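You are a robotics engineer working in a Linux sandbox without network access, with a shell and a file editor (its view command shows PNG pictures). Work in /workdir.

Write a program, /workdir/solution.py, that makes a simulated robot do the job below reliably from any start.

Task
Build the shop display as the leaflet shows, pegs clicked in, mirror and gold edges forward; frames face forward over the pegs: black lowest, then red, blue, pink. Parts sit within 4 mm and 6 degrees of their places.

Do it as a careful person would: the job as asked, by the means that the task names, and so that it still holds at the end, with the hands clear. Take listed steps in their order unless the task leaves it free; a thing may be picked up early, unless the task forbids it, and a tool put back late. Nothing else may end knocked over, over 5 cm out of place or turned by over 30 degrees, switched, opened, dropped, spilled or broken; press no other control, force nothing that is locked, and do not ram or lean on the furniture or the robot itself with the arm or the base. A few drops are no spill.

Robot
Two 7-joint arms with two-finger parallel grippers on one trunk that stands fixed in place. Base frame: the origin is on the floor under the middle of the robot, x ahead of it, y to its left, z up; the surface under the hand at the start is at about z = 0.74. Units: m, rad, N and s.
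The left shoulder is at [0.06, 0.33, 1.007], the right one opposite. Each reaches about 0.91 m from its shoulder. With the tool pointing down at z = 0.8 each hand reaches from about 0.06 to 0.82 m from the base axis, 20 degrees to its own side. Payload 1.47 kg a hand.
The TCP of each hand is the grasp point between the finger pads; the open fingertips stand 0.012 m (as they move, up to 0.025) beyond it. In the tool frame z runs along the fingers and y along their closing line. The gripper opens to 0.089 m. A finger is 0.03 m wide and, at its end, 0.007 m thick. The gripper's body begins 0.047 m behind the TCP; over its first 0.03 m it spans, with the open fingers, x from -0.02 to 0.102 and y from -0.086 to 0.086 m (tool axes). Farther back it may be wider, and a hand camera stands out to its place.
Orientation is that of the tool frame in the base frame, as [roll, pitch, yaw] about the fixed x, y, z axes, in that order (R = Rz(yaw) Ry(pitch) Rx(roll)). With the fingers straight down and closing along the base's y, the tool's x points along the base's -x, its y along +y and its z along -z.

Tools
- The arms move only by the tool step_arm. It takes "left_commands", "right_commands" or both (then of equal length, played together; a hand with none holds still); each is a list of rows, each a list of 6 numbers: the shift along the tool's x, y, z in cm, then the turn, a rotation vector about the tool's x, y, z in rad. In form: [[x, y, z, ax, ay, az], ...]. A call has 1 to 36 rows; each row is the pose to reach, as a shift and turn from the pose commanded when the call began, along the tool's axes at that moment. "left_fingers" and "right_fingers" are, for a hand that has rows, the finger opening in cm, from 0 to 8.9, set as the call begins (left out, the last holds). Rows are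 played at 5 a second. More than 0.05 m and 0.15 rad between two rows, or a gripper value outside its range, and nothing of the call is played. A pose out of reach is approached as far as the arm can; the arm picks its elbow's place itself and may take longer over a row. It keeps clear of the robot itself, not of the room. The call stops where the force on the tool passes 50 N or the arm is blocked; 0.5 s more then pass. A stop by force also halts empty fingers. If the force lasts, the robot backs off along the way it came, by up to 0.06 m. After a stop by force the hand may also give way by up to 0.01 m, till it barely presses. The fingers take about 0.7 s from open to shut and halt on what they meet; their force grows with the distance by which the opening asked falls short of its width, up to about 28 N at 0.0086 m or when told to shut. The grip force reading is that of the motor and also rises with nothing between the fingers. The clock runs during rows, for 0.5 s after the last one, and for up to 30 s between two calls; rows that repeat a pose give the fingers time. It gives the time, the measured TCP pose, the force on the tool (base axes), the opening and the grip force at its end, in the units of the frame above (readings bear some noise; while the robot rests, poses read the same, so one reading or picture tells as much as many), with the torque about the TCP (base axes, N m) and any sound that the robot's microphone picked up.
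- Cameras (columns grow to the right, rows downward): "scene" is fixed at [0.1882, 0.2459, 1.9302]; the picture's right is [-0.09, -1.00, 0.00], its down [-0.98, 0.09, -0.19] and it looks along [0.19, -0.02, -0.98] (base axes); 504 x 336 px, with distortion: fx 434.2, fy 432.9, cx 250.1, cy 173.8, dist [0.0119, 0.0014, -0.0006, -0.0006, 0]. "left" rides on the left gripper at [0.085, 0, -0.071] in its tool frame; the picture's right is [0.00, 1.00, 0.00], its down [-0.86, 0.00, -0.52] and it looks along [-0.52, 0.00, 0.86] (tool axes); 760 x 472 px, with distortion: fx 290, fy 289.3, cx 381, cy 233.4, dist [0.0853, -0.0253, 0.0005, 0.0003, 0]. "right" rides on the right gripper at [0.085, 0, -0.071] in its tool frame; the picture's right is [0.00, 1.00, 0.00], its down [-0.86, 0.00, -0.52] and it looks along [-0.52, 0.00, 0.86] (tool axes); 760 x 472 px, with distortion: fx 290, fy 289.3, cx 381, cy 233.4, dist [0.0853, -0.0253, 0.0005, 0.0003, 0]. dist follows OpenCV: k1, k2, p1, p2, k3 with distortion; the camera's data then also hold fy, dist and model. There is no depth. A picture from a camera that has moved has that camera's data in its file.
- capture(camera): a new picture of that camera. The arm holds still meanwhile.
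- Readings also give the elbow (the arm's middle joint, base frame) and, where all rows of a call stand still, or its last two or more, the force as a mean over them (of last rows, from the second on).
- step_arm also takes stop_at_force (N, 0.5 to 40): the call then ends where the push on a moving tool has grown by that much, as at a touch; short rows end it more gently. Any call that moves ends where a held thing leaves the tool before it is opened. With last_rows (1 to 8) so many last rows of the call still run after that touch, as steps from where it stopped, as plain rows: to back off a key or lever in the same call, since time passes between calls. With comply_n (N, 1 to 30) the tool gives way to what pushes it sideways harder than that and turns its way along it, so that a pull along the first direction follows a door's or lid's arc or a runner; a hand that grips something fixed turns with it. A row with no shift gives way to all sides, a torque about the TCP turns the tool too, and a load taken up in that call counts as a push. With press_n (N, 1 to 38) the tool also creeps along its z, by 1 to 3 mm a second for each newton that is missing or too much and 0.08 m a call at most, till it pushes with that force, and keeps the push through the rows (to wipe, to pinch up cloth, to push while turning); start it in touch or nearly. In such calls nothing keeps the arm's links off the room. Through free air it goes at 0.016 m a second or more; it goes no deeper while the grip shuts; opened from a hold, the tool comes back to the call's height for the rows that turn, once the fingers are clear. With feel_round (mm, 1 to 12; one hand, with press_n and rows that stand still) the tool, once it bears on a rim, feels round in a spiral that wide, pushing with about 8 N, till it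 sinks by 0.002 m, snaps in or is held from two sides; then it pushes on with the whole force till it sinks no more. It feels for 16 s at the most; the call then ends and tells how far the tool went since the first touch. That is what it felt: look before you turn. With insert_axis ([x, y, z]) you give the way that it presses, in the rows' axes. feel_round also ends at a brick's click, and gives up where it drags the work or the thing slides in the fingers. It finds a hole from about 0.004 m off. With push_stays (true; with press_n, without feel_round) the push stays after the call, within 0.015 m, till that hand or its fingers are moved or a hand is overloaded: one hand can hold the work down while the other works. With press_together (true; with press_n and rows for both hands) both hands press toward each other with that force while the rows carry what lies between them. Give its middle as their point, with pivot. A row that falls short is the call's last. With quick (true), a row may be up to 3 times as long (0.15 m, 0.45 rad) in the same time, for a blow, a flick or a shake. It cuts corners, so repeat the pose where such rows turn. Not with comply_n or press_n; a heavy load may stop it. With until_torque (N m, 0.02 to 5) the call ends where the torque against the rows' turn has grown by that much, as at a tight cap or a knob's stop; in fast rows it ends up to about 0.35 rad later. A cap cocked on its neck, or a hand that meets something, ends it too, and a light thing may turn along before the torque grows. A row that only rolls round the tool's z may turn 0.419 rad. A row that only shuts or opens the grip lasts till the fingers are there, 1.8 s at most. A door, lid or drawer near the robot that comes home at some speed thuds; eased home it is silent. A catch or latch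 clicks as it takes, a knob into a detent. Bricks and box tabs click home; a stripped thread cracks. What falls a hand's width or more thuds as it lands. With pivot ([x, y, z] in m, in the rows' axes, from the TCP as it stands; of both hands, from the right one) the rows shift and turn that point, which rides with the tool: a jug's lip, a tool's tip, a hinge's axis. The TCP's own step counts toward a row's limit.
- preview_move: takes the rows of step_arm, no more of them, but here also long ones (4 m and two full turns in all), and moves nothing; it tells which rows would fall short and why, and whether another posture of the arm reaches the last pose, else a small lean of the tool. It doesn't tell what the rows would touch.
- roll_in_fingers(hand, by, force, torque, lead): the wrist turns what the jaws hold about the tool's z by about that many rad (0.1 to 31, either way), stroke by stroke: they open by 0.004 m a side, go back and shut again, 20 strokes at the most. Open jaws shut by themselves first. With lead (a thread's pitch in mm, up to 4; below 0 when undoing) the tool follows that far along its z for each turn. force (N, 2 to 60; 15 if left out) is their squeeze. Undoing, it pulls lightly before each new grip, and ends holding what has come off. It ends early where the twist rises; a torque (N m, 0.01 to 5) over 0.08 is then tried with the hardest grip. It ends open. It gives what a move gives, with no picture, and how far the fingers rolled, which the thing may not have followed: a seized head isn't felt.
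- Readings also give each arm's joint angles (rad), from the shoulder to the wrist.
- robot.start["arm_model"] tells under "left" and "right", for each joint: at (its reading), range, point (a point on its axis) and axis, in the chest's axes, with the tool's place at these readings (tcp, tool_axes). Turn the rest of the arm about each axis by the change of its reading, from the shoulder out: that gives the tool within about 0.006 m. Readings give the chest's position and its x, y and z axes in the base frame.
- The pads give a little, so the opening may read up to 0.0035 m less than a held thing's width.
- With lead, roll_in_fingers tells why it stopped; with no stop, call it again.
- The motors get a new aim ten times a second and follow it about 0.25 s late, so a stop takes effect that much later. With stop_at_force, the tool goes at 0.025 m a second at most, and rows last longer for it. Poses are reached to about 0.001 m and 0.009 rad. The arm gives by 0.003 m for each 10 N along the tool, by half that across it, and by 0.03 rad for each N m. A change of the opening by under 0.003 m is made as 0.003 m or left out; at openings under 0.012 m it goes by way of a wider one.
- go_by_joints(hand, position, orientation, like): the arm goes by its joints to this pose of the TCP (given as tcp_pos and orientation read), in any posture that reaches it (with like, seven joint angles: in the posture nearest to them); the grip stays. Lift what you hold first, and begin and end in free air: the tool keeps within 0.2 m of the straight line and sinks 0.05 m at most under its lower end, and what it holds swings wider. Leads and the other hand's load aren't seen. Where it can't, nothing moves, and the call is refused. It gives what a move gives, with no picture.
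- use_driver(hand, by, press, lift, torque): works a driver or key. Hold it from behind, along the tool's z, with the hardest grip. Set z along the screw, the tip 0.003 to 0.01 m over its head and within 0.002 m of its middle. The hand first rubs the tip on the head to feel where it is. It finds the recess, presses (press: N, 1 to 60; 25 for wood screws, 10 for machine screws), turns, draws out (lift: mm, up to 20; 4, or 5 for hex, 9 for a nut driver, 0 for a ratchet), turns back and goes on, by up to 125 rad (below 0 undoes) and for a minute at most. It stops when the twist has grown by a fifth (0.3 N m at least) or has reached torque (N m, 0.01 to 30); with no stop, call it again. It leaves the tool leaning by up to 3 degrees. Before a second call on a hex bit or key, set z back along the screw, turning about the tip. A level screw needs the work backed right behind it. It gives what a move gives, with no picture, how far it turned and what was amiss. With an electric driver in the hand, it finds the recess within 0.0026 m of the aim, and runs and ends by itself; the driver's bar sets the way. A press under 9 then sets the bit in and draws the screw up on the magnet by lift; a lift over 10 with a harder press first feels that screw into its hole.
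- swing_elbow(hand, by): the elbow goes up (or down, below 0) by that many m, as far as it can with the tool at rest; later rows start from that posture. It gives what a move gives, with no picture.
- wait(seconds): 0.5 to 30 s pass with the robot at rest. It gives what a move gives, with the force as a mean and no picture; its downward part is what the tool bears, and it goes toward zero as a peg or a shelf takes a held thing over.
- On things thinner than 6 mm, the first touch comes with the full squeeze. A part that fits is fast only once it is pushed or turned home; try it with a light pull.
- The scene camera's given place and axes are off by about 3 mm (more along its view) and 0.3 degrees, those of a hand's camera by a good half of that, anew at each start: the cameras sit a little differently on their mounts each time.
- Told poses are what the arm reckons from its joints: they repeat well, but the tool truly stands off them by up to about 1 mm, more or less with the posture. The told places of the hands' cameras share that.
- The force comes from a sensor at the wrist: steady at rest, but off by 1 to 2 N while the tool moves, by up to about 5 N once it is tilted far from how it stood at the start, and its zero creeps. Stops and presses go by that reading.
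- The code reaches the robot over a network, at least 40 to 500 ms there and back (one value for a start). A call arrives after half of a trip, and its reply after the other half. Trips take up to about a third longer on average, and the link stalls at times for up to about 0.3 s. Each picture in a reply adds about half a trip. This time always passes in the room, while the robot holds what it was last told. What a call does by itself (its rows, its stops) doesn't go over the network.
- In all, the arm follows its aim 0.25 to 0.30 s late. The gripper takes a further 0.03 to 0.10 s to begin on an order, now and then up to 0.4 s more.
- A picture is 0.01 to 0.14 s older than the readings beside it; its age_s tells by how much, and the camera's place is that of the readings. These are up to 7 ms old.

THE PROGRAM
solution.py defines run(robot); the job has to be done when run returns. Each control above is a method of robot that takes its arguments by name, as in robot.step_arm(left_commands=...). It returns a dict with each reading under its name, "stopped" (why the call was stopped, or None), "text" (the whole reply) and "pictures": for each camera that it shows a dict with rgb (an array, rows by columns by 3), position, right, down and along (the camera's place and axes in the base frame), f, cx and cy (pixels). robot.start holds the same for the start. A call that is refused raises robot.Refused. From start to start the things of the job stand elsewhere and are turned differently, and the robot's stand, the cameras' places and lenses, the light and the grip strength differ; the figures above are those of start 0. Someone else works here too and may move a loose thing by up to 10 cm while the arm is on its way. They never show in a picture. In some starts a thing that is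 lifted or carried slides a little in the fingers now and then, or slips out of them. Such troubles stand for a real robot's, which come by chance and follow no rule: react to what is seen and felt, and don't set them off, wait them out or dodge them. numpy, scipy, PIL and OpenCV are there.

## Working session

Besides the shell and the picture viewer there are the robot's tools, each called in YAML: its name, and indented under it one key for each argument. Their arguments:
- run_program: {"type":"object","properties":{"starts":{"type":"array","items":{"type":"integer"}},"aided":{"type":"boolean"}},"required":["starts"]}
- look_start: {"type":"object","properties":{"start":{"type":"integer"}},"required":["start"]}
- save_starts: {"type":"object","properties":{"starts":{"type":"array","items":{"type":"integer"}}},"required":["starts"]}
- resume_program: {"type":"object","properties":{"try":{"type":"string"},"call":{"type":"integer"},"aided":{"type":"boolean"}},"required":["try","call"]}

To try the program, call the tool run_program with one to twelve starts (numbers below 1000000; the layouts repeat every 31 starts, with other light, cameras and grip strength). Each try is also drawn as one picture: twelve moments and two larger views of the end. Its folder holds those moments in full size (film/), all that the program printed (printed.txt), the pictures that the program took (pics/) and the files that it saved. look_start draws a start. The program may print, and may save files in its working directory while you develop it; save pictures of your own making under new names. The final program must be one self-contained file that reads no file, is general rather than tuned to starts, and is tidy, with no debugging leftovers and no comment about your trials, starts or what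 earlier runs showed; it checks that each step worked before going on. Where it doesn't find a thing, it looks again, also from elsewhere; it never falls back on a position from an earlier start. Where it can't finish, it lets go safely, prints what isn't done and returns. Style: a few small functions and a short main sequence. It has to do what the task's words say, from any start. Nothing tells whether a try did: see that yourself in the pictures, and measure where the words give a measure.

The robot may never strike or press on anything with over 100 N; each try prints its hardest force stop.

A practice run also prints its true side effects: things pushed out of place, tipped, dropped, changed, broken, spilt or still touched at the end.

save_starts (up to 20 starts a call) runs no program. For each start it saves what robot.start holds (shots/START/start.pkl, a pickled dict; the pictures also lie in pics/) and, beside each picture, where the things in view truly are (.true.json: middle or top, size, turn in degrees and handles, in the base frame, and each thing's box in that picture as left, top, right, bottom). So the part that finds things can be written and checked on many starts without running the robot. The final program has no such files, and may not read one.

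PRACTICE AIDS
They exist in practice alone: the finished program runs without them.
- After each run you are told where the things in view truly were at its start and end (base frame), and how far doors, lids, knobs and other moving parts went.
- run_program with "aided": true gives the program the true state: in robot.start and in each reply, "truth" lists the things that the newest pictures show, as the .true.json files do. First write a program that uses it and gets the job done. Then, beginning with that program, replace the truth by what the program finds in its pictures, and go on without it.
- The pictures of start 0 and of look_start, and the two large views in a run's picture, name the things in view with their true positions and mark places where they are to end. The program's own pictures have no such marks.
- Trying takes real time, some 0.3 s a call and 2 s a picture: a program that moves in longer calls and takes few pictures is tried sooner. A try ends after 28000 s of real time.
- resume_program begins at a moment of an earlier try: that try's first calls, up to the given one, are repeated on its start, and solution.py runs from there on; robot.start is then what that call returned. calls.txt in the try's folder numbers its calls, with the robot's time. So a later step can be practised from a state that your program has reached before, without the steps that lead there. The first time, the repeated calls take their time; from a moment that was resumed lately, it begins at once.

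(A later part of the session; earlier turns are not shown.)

run_program:
  starts: [0,5,28,8,12,13,16,4,14,21,30,6]
  aided: true

```text
start 0: the program crashed; ended at 78 s after 63 calls; force stops 0; side effects: wj peg0 is still touched; wj shelf1 is still touched; picture: runs/010_start0/film.png
truly, at the start (base frame, m): display plinth middle [0.513, 0.2, 0.75], turned -90.0 degrees; stepped side panel middle [0.538, 0.402, 0.819], turned -8.0 degrees; stepped side panel middle [0.531, 0.354, 0.819], turned -8.0 degrees; display shelf middle [0.366, 0.632, 0.754], turned -109.0 degrees; display frame middle [0.491, -0.175, 0.763], turned 96.0 degrees; display shelf middle [0.439, 0.607, 0.754], turned -109.0 degrees; display frame middle [0.353, -0.188, 0.763], turned -91.0 degrees; display shelf middle [0.513, 0.581, 0.754], turned -109.0 degrees; display frame middle [0.54, -0.213, 0.763], turned -92.0 degrees; display shelf middle [0.587, 0.555, 0.754], turned -109.0 degrees; display frame middle [0.428, -0.124, 0.763], turned -114.0 degrees; mirror panel middle [0.545, 0.046, 0.8], turned 0.0 degrees; header sign middle [0.313, 0.024, 0.76], turned -99.0 degrees; name plate middle [0.545, -0.026, 0.763], turned 0.0 degrees; nose peg middle [0.312, -0.162, 0.746], turned 81.0 degrees; nose peg middle [0.344, 0.31, 0.746], turned -173.0 degrees
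truly, at the end (base frame, m): display plinth middle [0.513, 0.2, 0.75], turned -90.0 degrees; stepped side panel middle [0.538, 0.402, 0.819], turned -8.0 degrees; stepped side panel middle [0.531, 0.354, 0.819], turned -8.0 degrees; display shelf middle [0.366, 0.633, 0.754], turned -109.0 degrees; display frame middle [0.491, -0.175, 0.763], turned 96.0 degrees; display shelf middle [0.438, 0.609, 0.781], turned -110.0 degrees; display frame middle [0.353, -0.188, 0.763], turned -91.0 degrees; display shelf middle [0.513, 0.581, 0.754], turned -109.0 degrees; display shelf middle [0.587, 0.555, 0.754], turned -109.0 degrees; display frame middle [0.428, -0.124, 0.763], turned -114.0 degrees; mirror panel middle [0.545, 0.046, 0.8], turned 0.0 degrees; header sign middle [0.313, 0.024, 0.76], turned -99.0 degrees; name plate middle [0.545, -0.026, 0.763], turned 0.0 degrees; nose peg middle [0.428, 0.613, 0.79], turned 53.0 degrees; nose peg middle [0.344, 0.31, 0.746], turned -173.0 degrees; nose peg middle [0.344, 0.178, 0.746], turned 53.0 degrees
Traceback (most recent call last):
  File "solution.py", line 267, in run
    {0: lambda: peg(b, 0), 5: lambda: peg(b, 1), 28: lambda: peg(b, 2),
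    ~~~~~~~~~~~~~~~~~~~~~~~~~~~~~~~~~~~~~~~~~~~~~~~~~~~~~~~~~~~~~~~~~~~
  File "solution.py", line 267, in <lambda>
    {0: lambda: peg(b, 0), 5: lambda: peg(b, 1), 28: lambda: peg(b, 2),
                ~~~^^^^^^
  File "solution.py", line 221, in peg
    jump(L, *cam_pose(h, 0.17, 1.0, 0.5)); look(L, 'peg')
    ~~~~^^^^^^^^^^^^^^^^^^^^^^^^^^^^^^^^^
  File "solution.py", line 121, in jump
    r = A.bot.call('go_by_joints', hand=A.side, position=list(map(float, p)), orientation=list(map(float, Rot.from_matrix(R).as_euler('xyz'))), like=list(map(float, q[0])))
  File "solution.py", line 52, in call
    r = getattr(self.robot, name)(**kw)
Refused: it found no way there; nothing moved

start 5: the program ran to its end; ended at 105 s after 57 calls; force stops 0; side effects: none; picture: runs/010_start5/film.png
truly, at the start (base frame, m): display plinth middle [0.582, 0.201, 0.75], turned -90.0 degrees; stepped side panel middle [0.584, 0.386, 0.819], turned 3.0 degrees; stepped side panel middle [0.587, 0.338, 0.819], turned 3.0 degrees; display shelf middle [0.511, 0.616, 0.754], turned -105.0 degrees; display frame middle [0.548, -0.174, 0.763], turned 82.0 degrees; display shelf middle [0.586, 0.595, 0.754], turned -105.0 degrees; display frame middle [0.376, -0.157, 0.763], turned -107.0 degrees; display shelf middle [0.661, 0.574, 0.754], turned -105.0 degrees; display frame middle [0.68, -0.189, 0.763], turned -108.0 degrees; display shelf middle [0.736, 0.554, 0.754], turned -105.0 degrees; display frame middle [0.506, -0.152, 0.763], turned -93.0 degrees; mirror panel middle [0.579, 0.023, 0.8], turned -1.0 degrees; header sign middle [0.744, 0.006, 0.76], turned -103.0 degrees; name plate middle [0.578, -0.049, 0.763], turned -1.0 degrees; nose peg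 middle [0.616, -0.092, 0.746], turned -155.0 degrees; nose peg middle [0.683, 0.066, 0.746], turned 80.0 degrees
truly, at the end (base frame, m): display plinth middle [0.582, 0.201, 0.75], turned -90.0 degrees; stepped side panel middle [0.584, 0.386, 0.819], turned 3.0 degrees; stepped side panel middle [0.587, 0.338, 0.819], turned 3.0 degrees; display shelf middle [0.511, 0.616, 0.754], turned -105.0 degrees; display frame middle [0.548, -0.174, 0.763], turned 82.0 degrees; display shelf middle [0.573, 0.6, 0.754], turned -106.0 degrees; display frame middle [0.376, -0.157, 0.763], turned -107.0 degrees; display shelf middle [0.661, 0.575, 0.754], turned -105.0 degrees; display frame middle [0.68, -0.189, 0.763], turned -108.0 degrees; display shelf middle [0.736, 0.554, 0.754], turned -105.0 degrees; display frame middle [0.506, -0.152, 0.763], turned -93.0 degrees; mirror panel middle [0.579, 0.023, 0.8], turned -1.0 degrees; header sign middle [0.744, 0.006, 0.76], turned -103.0 degrees; name plate middle [0.578, -0.049, 0.763], turned -1.0 degrees; nose peg middle [0.616, -0.092, 0.746], turned -155.0 degrees; nose peg middle [0.683, 0.066, 0.746], turned 80.0 degrees

start 28: the program ran to its end; ended at 80 s after 64 calls; force stops 0; side effects: none; picture: runs/010_start28/film.png
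truly, at the start (base frame, m): display plinth middle [0.487, 0.185, 0.75], turned -95.0 degrees; stepped side panel middle [0.573, 0.398, 0.819], turned 5.0 degrees; stepped side panel middle [0.577, 0.351, 0.819], turned 5.0 degrees; display shelf middle [0.371, 0.539, 0.754], turned -69.0 degrees; display frame middle [0.516, -0.221, 0.763], turned 95.0 degrees; display shelf middle [0.444, 0.567, 0.754], turned -69.0 degrees; display frame middle [0.361, -0.168, 0.763], turned -83.0 degrees; display shelf middle [0.517, 0.595, 0.754], turned -69.0 degrees; display frame middle [0.689, -0.158, 0.763], turned -82.0 degrees; display shelf middle [0.59, 0.623, 0.754], turned -69.0 degrees; display frame middle [0.476, -0.186, 0.763], turned -90.0 degrees; mirror panel middle [0.545, 0.046, 0.8], turned 0.0 degrees; header sign middle [0.792, 0.118, 0.76], turned 79.0 degrees; name plate middle [0.545, -0.026, 0.763], turned 0.0 degrees; nose peg middle [0.601, -0.111, 0.746], turned -57.0 degrees; nose peg middle [0.426, -0.209, 0.746], turned 178.0 degrees
truly, at the end (base frame, m): display plinth middle [0.487, 0.185, 0.75], turned -95.0 degrees; stepped side panel middle [0.573, 0.398, 0.819], turned 5.0 degrees; stepped side panel middle [0.577, 0.351, 0.819], turned 5.0 degrees; display shelf middle [0.371, 0.54, 0.754], turned -69.0 degrees; display frame middle [0.516, -0.221, 0.763], turned 95.0 degrees; display shelf middle [0.446, 0.568, 0.754], turned -69.0 degrees; display frame middle [0.361, -0.168, 0.763], turned -83.0 degrees; display shelf middle [0.517, 0.595, 0.754], turned -69.0 degrees; display frame middle [0.689, -0.158, 0.763], turned -82.0 degrees; display shelf middle [0.59, 0.623, 0.754], turned -69.0 degrees; display frame middle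 [0.476, -0.186, 0.763], turned -90.0 degrees; mirror panel middle [0.545, 0.046, 0.8], turned 0.0 degrees; header sign middle [0.792, 0.118, 0.76], turned 79.0 degrees; name plate middle [0.545, -0.026, 0.763], turned 0.0 degrees; nose peg middle [0.601, -0.111, 0.746], turned -57.0 degrees; nose peg middle [0.436, 0.564, 0.763], turned 79.0 degrees

start 8: the program ran to its end; ended at 32 s after 27 calls; force stops 0; side effects: none; picture: runs/010_start8/film.png
truly, at the start (base frame, m): display plinth middle [0.637, 0.11, 0.75], turned -92.0 degrees; stepped side panel middle [0.629, 0.315, 0.819], turned 1.0 degrees; stepped side panel middle [0.63, 0.267, 0.819], turned 1.0 degrees; display shelf middle [0.519, 0.459, 0.754], turned -75.0 degrees; display frame middle [0.502, -0.34, 0.763], turned 91.0 degrees; display shelf middle [0.594, 0.479, 0.754], turned -75.0 degrees; display frame middle [0.438, -0.27, 0.763], turned -76.0 degrees; display shelf middle [0.67, 0.498, 0.754], turned -75.0 degrees; display frame middle [0.646, -0.253, 0.763], turned -87.0 degrees; display shelf middle [0.745, 0.518, 0.754], turned -75.0 degrees; display frame middle [0.549, -0.239, 0.763], turned -86.0 degrees; mirror panel middle [0.636, -0.054, 0.8], turned 4.0 degrees; header sign middle [0.857, -0.101, 0.76], turned 113.0 degrees; name plate middle [0.64, -0.126, 0.763], turned 4.0 degrees; nose peg middle [0.408, 0.135, 0.746], turned -75.0 degrees; nose peg middle [0.601, -0.253, 0.746], turned -171.0 degrees
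truly, at the end (base frame, m): display plinth middle [0.637, 0.11, 0.75], turned -92.0 degrees; stepped side panel middle [0.629, 0.315, 0.819], turned 1.0 degrees; stepped side panel middle [0.63, 0.267, 0.819], turned 1.0 degrees; display shelf middle [0.519, 0.459, 0.754], turned -75.0 degrees; display frame middle [0.502, -0.34, 0.763], turned 91.0 degrees; display shelf middle [0.594, 0.479, 0.754], turned -75.0 degrees; display frame middle [0.438, -0.27, 0.763], turned -76.0 degrees; display shelf middle [0.67, 0.498, 0.754], turned -75.0 degrees; display frame middle [0.646, -0.253, 0.763], turned -87.0 degrees; display shelf middle [0.745, 0.518, 0.754], turned -75.0 degrees; display frame middle [0.549, -0.239, 0.763], turned -86.0 degrees; mirror panel middle [0.636, -0.054, 0.8], turned 4.0 degrees; header sign middle [0.857, -0.101, 0.76], turned 113.0 degrees; name plate middle [0.64, -0.126, 0.763], turned 4.0 degrees; nose peg middle [0.408, 0.135, 0.746], turned -75.0 degrees; nose peg middle [0.601, -0.253, 0.746], turned -171.0 degrees

start 12: the program ran to its end; ended at 30 s after 25 calls; force stops 0; side effects: none; picture: runs/010_start12/film.png
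truly, at the start (base frame, m): display plinth middle [0.651, 0.299, 0.75], turned -96.0 degrees; stepped side panel middle [0.689, 0.492, 0.819], turned 2.0 degrees; stepped side panel middle [0.69, 0.444, 0.819], turned 2.0 degrees; display shelf middle [0.486, 0.716, 0.754], turned -103.0 degrees; display frame middle [0.847, 0.035, 0.763], turned 149.0 degrees; display shelf middle [0.562, 0.698, 0.754], turned -103.0 degrees; display frame middle [0.463, -0.069, 0.763], turned -94.0 degrees; display shelf middle [0.638, 0.68, 0.754], turned -103.0 degrees; display frame middle [0.723, -0.027, 0.763], turned -90.0 degrees; display shelf middle [0.714, 0.662, 0.754], turned -103.0 degrees; display frame middle [0.656, -0.035, 0.763], turned -119.0 degrees; mirror panel middle [0.65, 0.15, 0.8], turned -1.0 degrees; header sign middle [0.582, -0.064, 0.76], turned 86.0 degrees; name plate middle [0.649, 0.078, 0.763], turned -1.0 degrees; nose peg middle [0.405, -0.059, 0.746], turned 154.0 degrees; nose peg middle [0.453, 0.349, 0.746], turned 135.0 degrees
truly, at the end (base frame, m): display plinth middle [0.651, 0.299, 0.75], turned -96.0 degrees; stepped side panel middle [0.689, 0.492, 0.819], turned 2.0 degrees; stepped side panel middle [0.69, 0.444, 0.819], turned 2.0 degrees; display shelf middle [0.486, 0.716, 0.754], turned -103.0 degrees; display frame middle [0.847, 0.035, 0.763], turned 149.0 degrees; display shelf middle [0.562, 0.698, 0.754], turned -103.0 degrees; display frame middle [0.463, -0.069, 0.763], turned -94.0 degrees; display shelf middle [0.638, 0.68, 0.754], turned -103.0 degrees; display frame middle [0.723, -0.027, 0.763], turned -90.0 degrees; display shelf middle [0.714, 0.662, 0.754], turned -103.0 degrees; display frame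 middle [0.656, -0.035, 0.763], turned -119.0 degrees; mirror panel middle [0.65, 0.15, 0.8], turned -1.0 degrees; header sign middle [0.582, -0.064, 0.76], turned 86.0 degrees; name plate middle [0.649, 0.078, 0.763], turned -1.0 degrees; nose peg middle [0.405, -0.059, 0.746], turned 154.0 degrees; nose peg middle [0.413, 0.122, 0.746], turned 31.0 degrees

start 13: the program ran to its end; ended at 29 s after 28 calls; force stops 0; side effects: none; picture: runs/010_start13/film.png
truly, at the start (base frame, m): display plinth middle [0.662, 0.134, 0.75], turned -89.0 degrees; stepped side panel middle [0.57, 0.355, 0.819], turned -7.0 degrees; stepped side panel middle [0.564, 0.307, 0.819], turned -7.0 degrees; display shelf middle [0.41, 0.558, 0.754], turned -99.0 degrees; display frame middle [0.58, -0.252, 0.763], turned -98.0 degrees; display shelf middle [0.487, 0.545, 0.754], turned -99.0 degrees; display frame middle [0.435, -0.232, 0.763], turned -80.0 degrees; display shelf middle [0.564, 0.533, 0.754], turned -99.0 degrees; display frame middle [0.662, -0.197, 0.763], turned -79.0 degrees; display shelf middle [0.641, 0.521, 0.754], turned -99.0 degrees; display frame middle [0.513, -0.248, 0.763], turned -93.0 degrees; mirror panel middle [0.564, -0.003, 0.8], turned 0.0 degrees; header sign middle [0.564, -0.039, 0.766], turned 0.0 degrees; name plate middle [0.564, -0.075, 0.763], turned 0.0 degrees; nose peg middle [0.692, -0.083, 0.746], turned -76.0 degrees; nose peg middle [0.597, -0.153, 0.746], turned 145.0 degrees
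truly, at the end (base frame, m): display plinth middle [0.588, 0.13, 0.75], turned -85.0 degrees; stepped side panel middle [0.57, 0.355, 0.819], turned -7.0 degrees; stepped side panel middle [0.564, 0.307, 0.819], turned -7.0 degrees; display shelf middle [0.41, 0.558, 0.754], turned -99.0 degrees; display frame middle [0.58, -0.252, 0.763], turned -98.0 degrees; display shelf middle [0.487, 0.545, 0.754], turned -99.0 degrees; display frame middle [0.435, -0.232, 0.763], turned -80.0 degrees; display shelf middle [0.564, 0.533, 0.754], turned -99.0 degrees; display frame middle [0.662, -0.197, 0.763], turned -79.0 degrees; display shelf middle [0.641, 0.521, 0.754], turned -99.0 degrees; display frame middle [0.513, -0.248, 0.763], turned -93.0 degrees; mirror panel middle [0.564, -0.003, 0.8], turned 0.0 degrees; header sign middle [0.564, -0.039, 0.766], turned 0.0 degrees; name plate middle [0.564, -0.075, 0.763], turned 0.0 degrees; nose peg middle [0.692, -0.083, 0.746], turned -76.0 degrees; nose peg middle [0.597, -0.153, 0.746], turned 145.0 degrees

start 16: the program ran to its end; ended at 40 s after 27 calls; force stops 0; side effects: none; picture: runs/010_start16/film.png
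truly, at the start (base frame, m): display plinth middle [0.724, 0.166, 0.75], turned -92.0 degrees; stepped side panel middle [0.664, 0.353, 0.819], turned -1.0 degrees; stepped side panel middle [0.664, 0.305, 0.819], turned -1.0 degrees; display shelf middle [0.603, 0.489, 0.754], turned -64.0 degrees; display frame middle [0.63, -0.118, 0.763], turned 0.0 degrees; display shelf middle [0.673, 0.524, 0.754], turned -64.0 degrees; display frame middle [0.518, -0.18, 0.763], turned -97.0 degrees; display shelf middle [0.743, 0.558, 0.754], turned -64.0 degrees; display frame middle [0.816, -0.203, 0.763], turned -62.0 degrees; display shelf middle [0.813, 0.593, 0.754], turned -64.0 degrees; display frame middle [0.674, -0.217, 0.763], turned -91.0 degrees; mirror panel middle [0.699, 0.013, 0.8], turned 0.0 degrees; header sign middle [0.699, -0.023, 0.766], turned 0.0 degrees; name plate middle [0.699, -0.059, 0.763], turned 0.0 degrees; nose peg middle [0.56, -0.211, 0.746], turned 1.0 degrees; nose peg middle [0.451, -0.164, 0.746], turned -37.0 degrees
truly, at the end (base frame, m): display plinth middle [0.724, 0.166, 0.75], turned -92.0 degrees; stepped side panel middle [0.664, 0.353, 0.819], turned -1.0 degrees; stepped side panel middle [0.664, 0.305, 0.819], turned -1.0 degrees; display shelf middle [0.603, 0.489, 0.754], turned -64.0 degrees; display frame middle [0.63, -0.118, 0.763], turned 0.0 degrees; display shelf middle [0.673, 0.524, 0.754], turned -64.0 degrees; display frame middle [0.518, -0.18, 0.763], turned -97.0 degrees; display shelf middle [0.743, 0.558, 0.754], turned -63.0 degrees; display frame middle [0.816, -0.203, 0.763], turned -62.0 degrees; display shelf middle [0.786, 0.58, 0.754], turned -63.0 degrees; display frame middle [0.674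, -0.217, 0.763], turned -91.0 degrees; mirror panel middle [0.699, 0.013, 0.8], turned 0.0 degrees; header sign middle [0.699, -0.023, 0.766], turned 0.0 degrees; name plate middle [0.699, -0.059, 0.763], turned 0.0 degrees; nose peg middle [0.56, -0.211, 0.746], turned 1.0 degrees; nose peg middle [0.451, -0.164, 0.746], turned -37.0 degrees

start 4: the program ran to its end; ended at 70 s after 58 calls; force stops 0; side effects: none; picture: runs/010_start4/film.png
truly, at the start (base frame, m): display plinth middle [0.469, 0.239, 0.75], turned 91.0 degrees; stepped side panel middle [0.503, 0.449, 0.819], turned 8.0 degrees; stepped side panel middle [0.51, 0.401, 0.819], turned 8.0 degrees; display shelf middle [0.422, 0.619, 0.754], turned -97.0 degrees; display frame middle [0.525, -0.086, 0.763], turned -120.0 degrees; display shelf middle [0.499, 0.609, 0.754], turned -97.0 degrees; display frame middle [0.361, -0.105, 0.763], turned -93.0 degrees; display shelf middle [0.577, 0.6, 0.754], turned -97.0 degrees; display frame middle [0.669, -0.1, 0.763], turned -92.0 degrees; display shelf middle [0.654, 0.591, 0.754], turned -97.0 degrees; display frame middle [0.446, -0.125, 0.763], turned -89.0 degrees; mirror panel middle [0.564, 0.103, 0.8], turned 0.0 degrees; header sign middle [0.565, 0.067, 0.766], turned 0.0 degrees; name plate middle [0.565, 0.031, 0.763], turned 0.0 degrees; nose peg middle [0.319, -0.111, 0.746], turned -16.0 degrees; nose peg middle [0.31, 0.117, 0.746], turned 98.0 degrees
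truly, at the end (base frame, m): display plinth middle [0.469, 0.239, 0.75], turned 91.0 degrees; stepped side panel middle [0.503, 0.449, 0.819], turned 8.0 degrees; stepped side panel middle [0.51, 0.401, 0.819], turned 8.0 degrees; display shelf middle [0.422, 0.619, 0.754], turned -97.0 degrees; display frame middle [0.525, -0.086, 0.763], turned -120.0 degrees; display shelf middle [0.499, 0.609, 0.754], turned -97.0 degrees; display frame middle [0.343, -0.113, 0.747], turned -64.0 degrees; display shelf middle [0.577, 0.6, 0.754], turned -97.0 degrees; display frame middle [0.669, -0.1, 0.763], turned -92.0 degrees; display shelf middle [0.654, 0.591, 0.754], turned -97.0 degrees; display frame middle [0.428, -0.149, 0.753], turned -105.0 degrees; mirror panel middle [0.564, 0.103, 0.8], turned 0.0 degrees; header sign middle [0.565, 0.067, 0.766], turned 0.0 degrees; name plate middle [0.565, 0.031, 0.763], turned 0.0 degrees; nose peg middle [0.312, -0.135, 0.747], turned 74.0 degrees; nose peg middle [0.31, 0.117, 0.746], turned 98.0 degrees

start 14: the program ran to its end; ended at 65 s after 58 calls; force stops 0; side effects: none; picture: runs/010_start14/film.png
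truly, at the start (base frame, m): display plinth middle [0.663, 0.25, 0.75], turned -90.0 degrees; stepped side panel middle [0.677, 0.442, 0.819], turned 5.0 degrees; stepped side panel middle [0.681, 0.395, 0.819], turned 5.0 degrees; display shelf middle [0.5, 0.647, 0.754], turned -96.0 degrees; display frame middle [0.835, 0.08, 0.763], turned -105.0 degrees; display shelf middle [0.577, 0.64, 0.754], turned -96.0 degrees; display frame middle [0.492, -0.098, 0.763], turned -71.0 degrees; display shelf middle [0.655, 0.632, 0.754], turned -96.0 degrees; display frame middle [0.713, -0.135, 0.763], turned -74.0 degrees; display shelf middle [0.732, 0.624, 0.754], turned -96.0 degrees; display frame middle [0.58, -0.122, 0.763], turned -91.0 degrees; mirror panel middle [0.694, 0.114, 0.8], turned 0.0 degrees; header sign middle [0.456, 0.084, 0.76], turned 102.0 degrees; name plate middle [0.694, 0.042, 0.763], turned 0.0 degrees; nose peg middle [0.466, 0.253, 0.746], turned 129.0 degrees; nose peg middle [0.467, 0.205, 0.746], turned 133.0 degrees
truly, at the end (base frame, m): display plinth middle [0.663, 0.25, 0.75], turned -90.0 degrees; stepped side panel middle [0.677, 0.442, 0.819], turned 5.0 degrees; stepped side panel middle [0.681, 0.395, 0.819], turned 5.0 degrees; display shelf middle [0.5, 0.647, 0.754], turned -96.0 degrees; display frame middle [0.835, 0.08, 0.763], turned -105.0 degrees; display shelf middle [0.577, 0.64, 0.754], turned -96.0 degrees; display frame middle [0.483, -0.131, 0.747], turned -113.0 degrees; display shelf middle [0.655, 0.632, 0.754], turned -96.0 degrees; display frame middle [0.713, -0.135, 0.763], turned -74.0 degrees; display shelf middle [0.732, 0.624, 0.754], turned -96.0 degrees; display frame middle [0.58,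 -0.122, 0.763], turned -91.0 degrees; mirror panel middle [0.694, 0.114, 0.8], turned 0.0 degrees; header sign middle [0.456, 0.084, 0.76], turned 102.0 degrees; name plate middle [0.694, 0.042, 0.763], turned 0.0 degrees; nose peg middle [0.466, 0.253, 0.746], turned 129.0 degrees; nose peg middle [0.467, 0.205, 0.746], turned 133.0 degrees

start 21: the program ran to its end; ended at 272 s after 213 calls; force stops 0; side effects: none; picture: runs/010_start21/film.png
truly, at the start (base frame, m): display plinth middle [0.463, 0.15, 0.75], turned -90.0 degrees; stepped side panel middle [0.494, 0.338, 0.819], turned -4.0 degrees; stepped side panel middle [0.49, 0.29, 0.819], turned -4.0 degrees; display shelf middle [0.384, 0.47, 0.754], turned -74.0 degrees; display frame middle [0.5, -0.197, 0.763], turned -98.0 degrees; display shelf middle [0.459, 0.491, 0.754], turned -74.0 degrees; display frame middle [0.343, -0.239, 0.763], turned -86.0 degrees; display shelf middle [0.534, 0.513, 0.754], turned -74.0 degrees; display frame middle [0.687, -0.168, 0.763], turned -84.0 degrees; display shelf middle [0.609, 0.534, 0.754], turned -74.0 degrees; display frame middle [0.392, -0.195, 0.763], turned -99.0 degrees; mirror panel middle [0.532, 0.003, 0.8], turned -2.0 degrees; header sign middle [0.531, -0.033, 0.766], turned -2.0 degrees; name plate middle [0.53, -0.069, 0.763], turned -2.0 degrees; nose peg middle [0.64, 0.189, 0.746], turned -109.0 degrees; nose peg middle [0.296, -0.147, 0.746], turned -39.0 degrees
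truly, at the end (base frame, m): display plinth middle [0.461, 0.148, 0.75], turned -90.0 degrees; stepped side panel middle [0.493, 0.338, 0.819], turned -4.0 degrees; stepped side panel middle [0.47, 0.071, 0.823], turned 0.0 degrees; display shelf middle [0.384, 0.148, 0.774], turned -90.0 degrees; display frame middle [0.5, -0.197, 0.763], turned -98.0 degrees; display shelf middle [0.433, 0.145, 0.789], turned -90.0 degrees; display frame middle [0.343, -0.239, 0.763], turned -86.0 degrees; display shelf middle [0.484, 0.14, 0.805], turned -90.0 degrees; display frame middle [0.687, -0.168, 0.763], turned -84.0 degrees; display shelf middle [0.534, 0.132, 0.82], turned -90.0 degrees; display frame middle [0.392, -0.195, 0.763], turned -99.0 degrees; mirror panel middle [0.571, 0.156, 0.906], turned -90.0 degrees; header sign middle [0.573, 0.161, 0.979], turned -90.0 degrees; name plate middle [0.53, -0.069, 0.763], turned -2.0 degrees; nose peg middle [0.64, 0.189, 0.746], turned -109.0 degrees; nose peg middle [0.296, -0.147, 0.746], turned -39.0 degrees

start 30: the program crashed; ended at 77 s after 50 calls; force stops 0; side effects: wj cheek0 is still touched; picture: runs/010_start30/film.png
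truly, at the start (base frame, m): display plinth middle [0.5, 0.253, 0.75], turned -92.0 degrees; stepped side panel middle [0.509, 0.457, 0.819], turned -3.0 degrees; stepped side panel middle [0.506, 0.409, 0.819], turned -3.0 degrees; display shelf middle [0.35, 0.652, 0.754], turned -99.0 degrees; display frame middle [0.547, -0.077, 0.763], turned 93.0 degrees; display shelf middle [0.427, 0.64, 0.754], turned -99.0 degrees; display frame middle [0.381, -0.162, 0.763], turned -99.0 degrees; display shelf middle [0.504, 0.628, 0.754], turned -99.0 degrees; display frame middle [0.614, -0.147, 0.763], turned -103.0 degrees; display shelf middle [0.581, 0.616, 0.754], turned -99.0 degrees; display frame middle [0.464, -0.082, 0.763], turned -120.0 degrees; mirror panel middle [0.545, 0.096, 0.8], turned 0.0 degrees; header sign middle [0.325, 0.156, 0.76], turned -82.0 degrees; name plate middle [0.545, 0.024, 0.763], turned 0.0 degrees; nose peg middle [0.38, -0.032, 0.746], turned -161.0 degrees; nose peg middle [0.416, 0.123, 0.746], turned -115.0 degrees
truly, at the end (base frame, m): display plinth middle [0.5, 0.253, 0.75], turned -92.0 degrees; stepped side panel middle [0.508, 0.457, 1.015], turned -3.0 degrees; stepped side panel middle [0.507, 0.175, 0.823], turned -2.0 degrees; display shelf middle [0.35, 0.652, 0.754], turned -99.0 degrees; display frame middle [0.547, -0.077, 0.763], turned 93.0 degrees; display shelf middle [0.427, 0.64, 0.754], turned -99.0 degrees; display frame middle [0.381, -0.162, 0.763], turned -99.0 degrees; display shelf middle [0.504, 0.628, 0.754], turned -99.0 degrees; display frame middle [0.614, -0.147, 0.763], turned -103.0 degrees; display shelf middle [0.581, 0.616, 0.754], turned -99.0 degrees; display frame middle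 [0.464, -0.082, 0.763], turned -120.0 degrees; mirror panel middle [0.545, 0.096, 0.8], turned 0.0 degrees; header sign middle [0.325, 0.156, 0.76], turned -82.0 degrees; name plate middle [0.545, 0.024, 0.763], turned 0.0 degrees; nose peg middle [0.38, -0.032, 0.746], turned -161.0 degrees; nose peg middle [0.416, 0.123, 0.746], turned -115.0 degrees
Traceback (most recent call last):
  File "solution.py", line 267, in run
    {0: lambda: peg(b, 0), 5: lambda: peg(b, 1), 28: lambda: peg(b, 2),
    ~~~~~~~~~~~~~~~~~~~~~~~~~~~~~~~~~~~~~~~~~~~~~~~~~~~~~~~~~~~~~~~~~~~
  File "solution.py", line 272, in <lambda>
    21: lambda: build(b, 0), 30: lambda: build(b, 1), 29: lambda: None, 6: lambda: build(b, 2, True)}.get(s, lambda: None)()
                                         ~~~~~^^^^^^
  File "solution.py", line 243, in build
    insert(L, c0 + ax * 0.028 + ay * s * 0.078 + UP * (p[2] - 0.75 + 0.004), tool(-UP, ay, -ax), 'side', 0.016, 0.02, mode); c0, ay, ax = where()
    ~~~~~~^^^^^^^^^^^^^^^^^^^^^^^^^^^^^^^^^^^^^^^^^^^^^^^^^^^^^^^^^^^^^^^^^^^^^^^^^^^^^^^^^^^^^^^^^^^^^^^^^^^^^^^^^^^^^^^^^
  File "solution.py", line 224, in insert
    over(A, p, R); mv(A, p + UP * (h + 0.07) + s, R); look(A, name); mv(A, p + UP * h + s, R, step=0.02)
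    ~~~~^^^^^^^^^
  File "solution.py", line 153, in over
    jump(A, [*(s + d * min(1, 0.58 / np.linalg.norm(d))), 1.05], R)
    ~~~~^^^^^^^^^^^^^^^^^^^^^^^^^^^^^^^^^^^^^^^^^^^^^^^^^^^^^^^^^^^
  File "solution.py", line 121, in jump
    r = A.bot.call('go_by_joints', hand=A.side, position=list(map(float, p)), orientation=list(map(float, Rot.from_matrix(R).as_euler('xyz'))), like=list(map(float, q[0])))
  File "solution.py", line 52, in call
    r = getattr(self.robot, name)(**kw)
Refused: it found no way there; nothing moved

start 6: the program ran to its end; ended at 95 s after 75 calls; force stops 0; side effects: none; picture: runs/010_start6/film.png
truly, at the start (base frame, m): display plinth middle [0.413, 0.2, 0.75], turned -90.0 degrees; stepped side panel middle [0.441, 0.393, 0.819], turned -9.0 degrees; stepped side panel middle [0.433, 0.346, 0.819], turned -9.0 degrees; display shelf middle [0.325, 0.578, 0.754], turned -99.0 degrees; display frame middle [0.427, -0.15, 0.763], turned 81.0 degrees; display shelf middle [0.402, 0.565, 0.754], turned -99.0 degrees; display frame middle [0.215, -0.109, 0.763], turned -96.0 degrees; display shelf middle [0.479, 0.553, 0.754], turned -99.0 degrees; display frame middle [0.517, -0.16, 0.763], turned -81.0 degrees; display shelf middle [0.556, 0.54, 0.754], turned -99.0 degrees; display frame middle [0.278, -0.149, 0.763], turned -109.0 degrees; mirror panel middle [0.469, 0.053, 0.8], turned -4.0 degrees; header sign middle [0.466, 0.017, 0.766], turned -4.0 degrees; name plate middle [0.464, -0.019, 0.763], turned -4.0 degrees; nose peg middle [0.342, -0.249, 0.746], turned 117.0 degrees; nose peg middle [0.24, 0.274, 0.746], turned 63.0 degrees
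truly, at the end (base frame, m): display plinth middle [0.413, 0.2, 0.75], turned -90.0 degrees; stepped side panel middle [0.422, 0.278, 0.823], turned 0.0 degrees; stepped side panel middle [0.422, 0.122, 0.823], turned 0.0 degrees; display shelf middle [0.325, 0.578, 0.754], turned -99.0 degrees; display frame middle [0.427, -0.15, 0.763], turned 81.0 degrees; display shelf middle [0.402, 0.565, 0.754], turned -99.0 degrees; display frame middle [0.215, -0.109, 0.763], turned -96.0 degrees; display shelf middle [0.479, 0.553, 0.754], turned -99.0 degrees; display frame middle [0.517, -0.16, 0.763], turned -81.0 degrees; display shelf middle [0.556, 0.54, 0.754], turned -99.0 degrees; display frame middle [0.278, -0.149, 0.763], turned -109.0 degrees; mirror panel middle [0.469, 0.053, 0.8], turned -4.0 degrees; header sign middle [0.466, 0.017, 0.766], turned -4.0 degrees; name plate middle [0.464, -0.019, 0.763], turned -4.0 degrees; nose peg middle [0.342, -0.249, 0.746], turned 117.0 degrees; nose peg middle [0.24, 0.274, 0.746], turned 63.0 degrees
```

```bash
cd /workdir; f(){ echo "=== $1"; grep -v "^survey\|^jump" runs/010_start$1/log.txt | cut -c1-$2; }; f 0 170 | tail -n 26; f 5 170 | tail -n 24 | head -n 8;  f 28 170 | tail -n 30
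```

```text
look left [0.4297 0.6112 0.7908] [([0.43, 0.612, 0.764], 52.0, 1), ([0.344, 0.31, 0.746], -173.0, 90), ([0.344, 0.178, 0.746], 53.0, 90)]
feel {'press_n': 15} 1.7 [ 1.9  1.3 32.8] [-2.9 -3.  15.1] []
feel {'press_n': 15} 1.7 [ 2.2  1.6 32.8] [-2.5 -2.5 14.9] []
look left [0.4308 0.6122 0.7898] [([0.431, 0.612, 0.764], 53.0, 3), ([0.344, 0.31, 0.746], -173.0, 90), ([0.344, 0.178, 0.746], 53.0, 90)]
feel {'press_n': 25} 1.7 [ 2.1  2.3 27.5] [-2.8 -1.4 18.8] ['heard: snap']
feel {'press_n': 25} 1.6 [ 2.5  2.3 25.1] [-5.1 -3.3 27. ] []
look left [0.4311 0.6129 0.7821] [([0.431, 0.612, 0.763], 54.0, 0), ([0.344, 0.31, 0.746], -173.0, 90), ([0.344, 0.178, 0.746], 53.0, 90)]
feel {'press_n': 38} 1.7 [ 2.7  2.4 25.1] [-8.5 -6.6 38.6] []
feel {'press_n': 38} 1.7 [ 2.7  2.5 25.1] [-8.5 -6.8 38.7] []
look left [0.4313 0.6131 0.7821] [([0.431, 0.613, 0.763], 54.0, 0), ([0.344, 0.31, 0.746], -173.0, 90), ([0.344, 0.178, 0.746], 53.0, 90)]
pull left t=63.0 err [ 0.2  0.  -2. ] rot [ 3. -1.  1.] F [-7.2 -4.9 34. ] w 0.0127 []
look left [0.4315 0.6131 0.7821] [([0.431, 0.613, 0.763], 54.0, 0), ([0.344, 0.31, 0.746], -173.0, 90), ([0.344, 0.178, 0.746], 53.0, 90)]
grip left 0.025 0.0247 0.1 [ 0.   0.1 -0.3] []
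 left t=66.2 err [ -3.1  -2.1 -17.9] rot [ 2.  6. -7.] F [-0.1  0.3 -0.3] w 0.0247 []
grip left 0 0.0127 27.3 [ 0.1  0.  -0.1] []
look left [0.4257 0.6084 0.7892] [([0.428, 0.614, 0.763], 53.0, 0), ([0.344, 0.31, 0.746], -173.0, 90), ([0.344, 0.178, 0.746], 53.0, 90)]
press left t=69.6 err [-0.9 -0.6 -9.6] rot [-1. -1. -4.] F [-4.3 -3.7 18.2] w 0.0127 []
press left t=70.6 err [-0.8 -0.5 -7.9] rot [ 1. -4. -4.] F [-3.4 -2.8 19.9] w 0.0127 []
press left t=71.7 err [-0.7 -0.1 -7.6] rot [ 1. -4. -4.] F [-3.  -2.5 20.2] w 0.0127 []
press left t=72.7 err [-0.6  0.2 -8.1] rot [ 3. -5. -4.] F [-3.1 -1.1 19. ] w 0.0127 []
press left t=73.7 err [-0.6  0.1 -7. ] rot [ 2. -3. -4.] F [-4.  -1.7 21.4] w 0.0127 []
press left t=74.7 err [-0.5  0.1 -5. ] rot [ 1. -2. -4.] F [-5.6 -3.3 26.9] w 0.0127 []
press left t=75.7 err [-0.5  0.2 -3. ] rot [ 1. -2. -4.] F [-7.1 -4.5 31.3] w 0.0127 []
press left t=76.8 err [-0.4  0.2 -1. ] rot [ 1. -2. -4.] F [-8.9 -5.9 36.1] w 0.0127 []
 left t=77.8 err [ -2.7  -2.8 -17.8] rot [-5.  6. -6.] F [ 0.3 -0.1 -0.8] w 0.0127 []
look left [0.4259 0.6078 0.8092] [([0.428, 0.613, 0.79], 53.0, 1), ([0.344, 0.31, 0.746], -173.0, 90), ([0.344, 0.178, 0.746], 53.0, 90)]
 left t=59.2 err [-0.2  0.9 -0.5] rot [0. 1. 3.] F [ 0.2 -0.2  0.2] w 0.0 []
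 left t=60.1 err [0.2 0.3 0.4] rot [ 1. -2.  3.] F [ 0.1 -0.3  0.3] w 0.0 []
look left [0.5756 0.5981 0.8003] [([0.616, -0.092, 0.746], -155.0, 90)]
down left t=62.8 err [-0.4  0.1  0.1] rot [0. 1. 3.] F [-0.2  0.   0.3] w 0.0 []
look left [0.575  0.5979 0.7821] [([0.616, -0.092, 0.746], -155.0, 90)]
feel {'press_n': 38, 'feel_round': 2} 17.5 [-1.8  0.9 24.1] [ 0.9 -1.3  7. ] ['the left tool went since the first touch: [-0.0023, 0.0002, 0.0]']
look left [0.5736 0.5987 0.7811] [([0.616, -0.092, 0.746], -155.0, 90)]
pull left t=81.8 err [-0.3  0.2 -2.1] rot [0. 1. 1.] F [ 1.2 -0.7  5.4] w 0.0 []
 left t=49.8 err [-0.3  0.1 -0.1] rot [-1. -1.  1.] F [0.2 0.  0.1] w 0.0127 []
look left [0.4334 0.5632 0.7998] [([0.434, 0.564, 0.774], 79.0, 1), ([0.321, 0.087, 0.746], 12.0, 90)]
down left t=52.3 err [0.9 1.1 8. ] rot [-1. -1.  1.] F [0.1 0.1 0.3] w 0.0127 ['stopped in row 9 (left hand): the force on the tool changed by as much as was asked; the c
look left [0.4346 0.5642 0.79  ] [([0.435, 0.564, 0.764], 79.0, 1), ([0.321, 0.087, 0.746], 12.0, 90)]
push left t=53.8 err [-0.2 -0.4  1.9] rot [-1. -3.  3.] F [-0.6 -0.3  4.9] w 0.0127 []
push left t=55.0 err [ 0.1 -0.3  3.8] rot [-1. -3.  3.] F [-1.7 -0.6  9.6] w 0.0127 []
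push left t=56.3 err [ 0.3 -0.1  5.7] rot [-2. -5.  3.] F [-3.4 -1.6 14.4] w 0.0127 []
push left t=57.5 err [0.5 0.2 7.5] rot [-1. -7.  3.] F [-2.8 -2.1 17.9] w 0.0127 []
push left t=58.8 err [0.8 0.3 8.2] rot [-1. -7.  5.] F [-3.5 -2.  19. ] w 0.0127 []
push left t=60.1 err [0.8 0.2 9. ] rot [ 0. -7.  5.] F [-5.  -2.1 21. ] w 0.0127 ['heard: snap']
push left t=61.3 err [1.3 0.9 8.5] rot [ 1. -6.  5.] F [-3.9 -1.1 19.1] w 0.0127 []
look left [0.4359 0.5651 0.7845] [([0.436, 0.565, 0.763], 79.0, 0), ([0.321, 0.087, 0.746], 12.0, 90)]
 left t=62.4 err [-0.8 -1.3  0. ] rot [-1. -1.  3.] F [ 0.  -0.1  1. ] w 0.0127 []
pull left t=63.7 err [-1.  -0.7 -0.2] rot [-2. -1.  1.] F [ 0.   0.2 -0.5] w 0.0127 []
look left [0.4341 0.5631 0.7863] [([0.434, 0.563, 0.765], 79.0, 0), ([0.321, 0.087, 0.746], 12.0, 90)]
grip left 0.025 0.0247 0.1 [0.1 0.2 0.2] []
 left t=66.2 err [-1.6 -1.1 -1.3] rot [-2. -1.  1.] F [0. 0. 0.] w 0.0247 []
grip left 0 0.0 22.5 [0.  0.2 0.1] []
look left [0.4328 0.5618 0.8063] [([0.434, 0.562, 0.763], 79.0, 0), ([0.321, 0.087, 0.746], 12.0, 90)]
press left t=69.7 err [-0.9 -1.2  0.9] rot [-1. -1.  3.] F [-0.6 -0.5  2.9] w 0.0 []
press left t=70.7 err [-0.4 -0.8  2.8] rot [-1. -3.  3.] F [-1.8 -1.3  7.3] w 0.0 []
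press left t=71.8 err [-0.1 -0.6  4.6] rot [-0. -6.  3.] F [-3.1 -1.6 11.8] w 0.0 []
press left t=72.8 err [ 0.7 -0.1  6.5] rot [-0. -6.  3.] F [-3.9 -2.4 16.2] w 0.0 []
press left t=73.9 err [0.9 0.1 8.4] rot [-1. -9.  3.] F [-4.5 -3.5 20.3] w 0.0 []
press left t=74.9 err [ 1.2  0.3 10.4] rot [ -2. -11.   3.] F [-6.1 -4.5 24.9] w 0.0 []
press left t=76.0 err [ 1.5  0.5 12.3] rot [ -1. -11.   3.] F [-6.8 -4.5 29.2] w 0.0 []
press left t=77.0 err [ 1.9  1.1 14.2] rot [ -1. -13.   5.] F [-7.5 -4.9 31.6] w 0.0 []
 left t=78.1 err [-1.1 -1.1 -0.2] rot [-1. -3.  3.] F [ 0.2 -0.2  0.4] w 0.0 []
look left [0.4326 0.562  0.8268] [([0.436, 0.564, 0.763], 79.0, 0), ([0.321, 0.087, 0.746], 12.0, 90)]
look left [0.4025 0.546  0.8224] [([0.436, 0.564, 0.763], 79.0, 0), ([0.321, 0.087, 0.746], 12.0, 90)]
```

```bash
cd /workdir; f(){ echo "=== $1"; grep -v "^survey\|^jump" runs/010_start$1/log.txt | cut -c1-$2; }; f 8 130 | grep "drag\|touch"; f 13 130 | grep "pull\|hook\|look"; f 16 250 | grep "drag\|load\|touch\|look" | sed 's/\[(.*(\[/..([/'; f 4 140 | grep -v "^ right\|^grip right 0.0[1-9]"; f 14 140 | grep -v "^ right\|^grip right 0.0[1-9]"
```

```text
touch left t=24.9 err [-0.   0.1  7.4] rot [-1.  1.  1.] F [ 0.  -0.1  0.6] w 0.06 ['stopped in row 5 (left hand): the force on th
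drag 6 [-0.016   0.      0.0014] [ 5.3 -1.3  5.5] []
drag 12 [-0.0334 -0.0018  0.0007] [ 7.3 -4.1 11.9] []
drag 20 [-0.0342 -0.0014  0.0016] [0.5 0.  0.1] ['stopped in row 1 (left hand): the held thing left the tool; the commanded pose i
look left [0.7789 0.135  0.8333] [([0.662, 0.134, 0.75], -89.0, 0)]
hook left t=21.3 err [ 0.9 -0.3  2.9] rot [ 1. -3. -3.] F [ 2.3 -0.7  3.1] w 0.0699 []
look left [0.7992 0.1361 0.7742] [([0.662, 0.134, 0.75], -89.0, 0)]
pull left t=22.8 err [4.7 0.8 5.4] rot [ -1. -12.  -3.] F [ 7.5 -0.1  4. ] w 0.0699 []
look left [0.783  0.1368 0.7767] [([0.647, 0.134, 0.75], -89.0, 0)]
pull left t=24.4 err [ 8.1  1.5 11. ] rot [ -4. -26.  -1.] F [11.3  0.8  8.3] w 0.0699 []
look left [0.7664 0.1372 0.7823] [([0.634, 0.134, 0.75], -89.0, 0)]
pull left t=26.4 err [ 8.2 -1.  12. ] rot [-11. -28.  -8.] F [11.4 -1.4  8.9] w 0.0696 []
look left [0.7465 0.1343 0.7833] [([0.615, 0.129, 0.75], -87.0, 0)]
pull left t=27.9 err [ 4.1 -2.   8.5] rot [-17. -15.  -3.] F [ 2.7 -1.3  8.5] w 0.0717 []
look left [0.7224 0.133  0.7798] [([0.588, 0.13, 0.75], -85.0, 0)]
look left [0.7224 0.1355 0.8305] [([0.588, 0.13, 0.75], -85.0, 0)]
look left [0.8108 0.5937 0.846 ] ..([0.813, 0.593, 0.754], -64.0, 0)]
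touch left t=30.6 err [0.2 0.5 6. ] rot [-2.  1.  6.] F [0.4 0.6 0.4] w 0.0396 ['stopped in row 7 (left hand): the force on the tool changed by as much as was asked; the c']
look left [0.8119 0.593  0.7847] ..([0.813, 0.593, 0.754], -64.0, 0)]
load left t=32.2 err [ 0.2 -0.2  1. ] rot [-1. -1. -5.] F [0.3 0.5 1.5] w 0.0396 []
drag left t=33.8 err [-0.   0.3  0.9] rot [ 1. -1. -2.] F [1.  0.7 2.9] w 0.0396 []
look left [0.7984 0.5867 0.7846] ..([0.8, 0.588, 0.754], -63.0, 0)]
load left t=35.5 err [-0.5  0.1  1.8] rot [ 1. -3. -5.] F [1.2 0.5 3.5] w 0.0396 []
drag left t=37.2 err [ 0.3 -0.3  1.9] rot [ 1. -3. -5.] F [1.  0.3 2.6] w 0.0396 []
look left [0.7852 0.5795 0.7846] ..([0.787, 0.58, 0.754], -63.0, 0)]
look left [0.7842 0.5793 0.843 ] ..([0.786, 0.58, 0.754], -63.0, 0)]
=== 4
GRASP 0.04 0.001 1.1344640137963142 0.028 [0.446, -0.125, 0.763] -89.0
open [12.2 -0.6 62.9] [0.446, -0.125, 0.763] -89.0 0
grip right 0 0.0152 27.8 [-0.2  0.2  1.1] []
shut [13.2 -4.  63.6] [0.443, -0.125, 0.764] -90.0 1
up [12.6 -3.  64.2] [0.444, -0.124, 0.823] -90.0 1
let [11.6 -3.  63.7] [0.444, -0.125, 0.763] -89.0 0
end [-51.1  -2.6  92.8] [0.444, -0.125, 0.763] -89.0 0
GRASP 0.04 0.001 1.1344640137963142 0.028 [0.444, -0.125, 0.763] -89.0
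open [12.6 -1.3 63.4] [0.444, -0.125, 0.763] -89.0 0
grip right 0 0.0152 28.0 [0.3 0.2 0.6] []
shut [13.1 -3.2 63.1] [0.442, -0.125, 0.764] -90.0 1
up [-61.  -24.1  70.5] [0.421, -0.15, 0.753] -105.0 72
let [ -8.3 -24.8  45.9] [0.421, -0.15, 0.753] -105.0 72
end [-71.1 -23.7  74.8] [0.421, -0.15, 0.753] -105.0 72
GRASP 0.04 0.001 1.1344640137963142 0.028 [0.421, -0.15, 0.753] -105.0
open [ 4.  -1.2 67.2] [0.421, -0.15, 0.754] -106.0 78
grip right 0 0.0064 27.6 [-0.1  0.   0.1] []
shut [ 3.2  3.  67.8] [0.425, -0.151, 0.753] -102.0 78
up [-30.9  -2.8  73. ] [0.416, -0.159, 0.779] -95.0 78
let [ 3.   4.1 68.4] [0.426, -0.151, 0.753] -104.0 77
end [-58.8   6.   99.8] [0.428, -0.149, 0.753] -105.0 73
=== 14
GRASP 0.0345 -0.003 0 0.041 [0.492, -0.098, 0.763] -71.0
open [34.   2.7 42.7] [0.492, -0.098, 0.763] -71.0 0
grip right 0 0.0052 26.4 [0. 0. 0.] []
shut [33.3  4.7 42.2] [0.494, -0.098, 0.764] -75.0 1
up [  6.2 -16.7 119.3] [0.483, -0.131, 0.747] -113.0 90
let [  6.7 -16.3  59.1] [0.483, -0.131, 0.747] -113.0 90
end [  7.3 -15.6 128.3] [0.483, -0.131, 0.747] -113.0 90
GRASP -0.0345 -0.003 0 0.041 [0.483, -0.131, 0.747] -113.0
open [-35.    3.3  59.2] [0.483, -0.131, 0.747] -113.0 90
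grip right 0 0.0 22.6 [ 0.   0.  -0.3] []
shut [-34.8   3.4  59.1] [0.483, -0.131, 0.747] -113.0 90
up [-34.6   3.1 118.1] [0.483, -0.131, 0.747] -113.0 90
let [-35.    3.1  59.3] [0.483, -0.131, 0.747] -113.0 90
end [-34.3   3.4 128.7] [0.483, -0.131, 0.747] -113.0 90
GRASP 0.0345 -0.003 0 0.041 [0.483, -0.131, 0.747] -113.0
open [34.2  3.4 58.5] [0.483, -0.131, 0.747] -113.0 90
grip right 0 0.0 22.6 [-0.1  0.2 -0.1] []
shut [34.7  2.7 58.1] [0.483, -0.131, 0.747] -113.0 90
up [ 35.3   3.4 117.9] [0.483, -0.131, 0.747] -113.0 90
let [34.6  3.2 58.7] [0.483, -0.131, 0.747] -113.0 90
end [ 35.3   2.8 128.5] [0.483, -0.131, 0.747] -113.0 90
```

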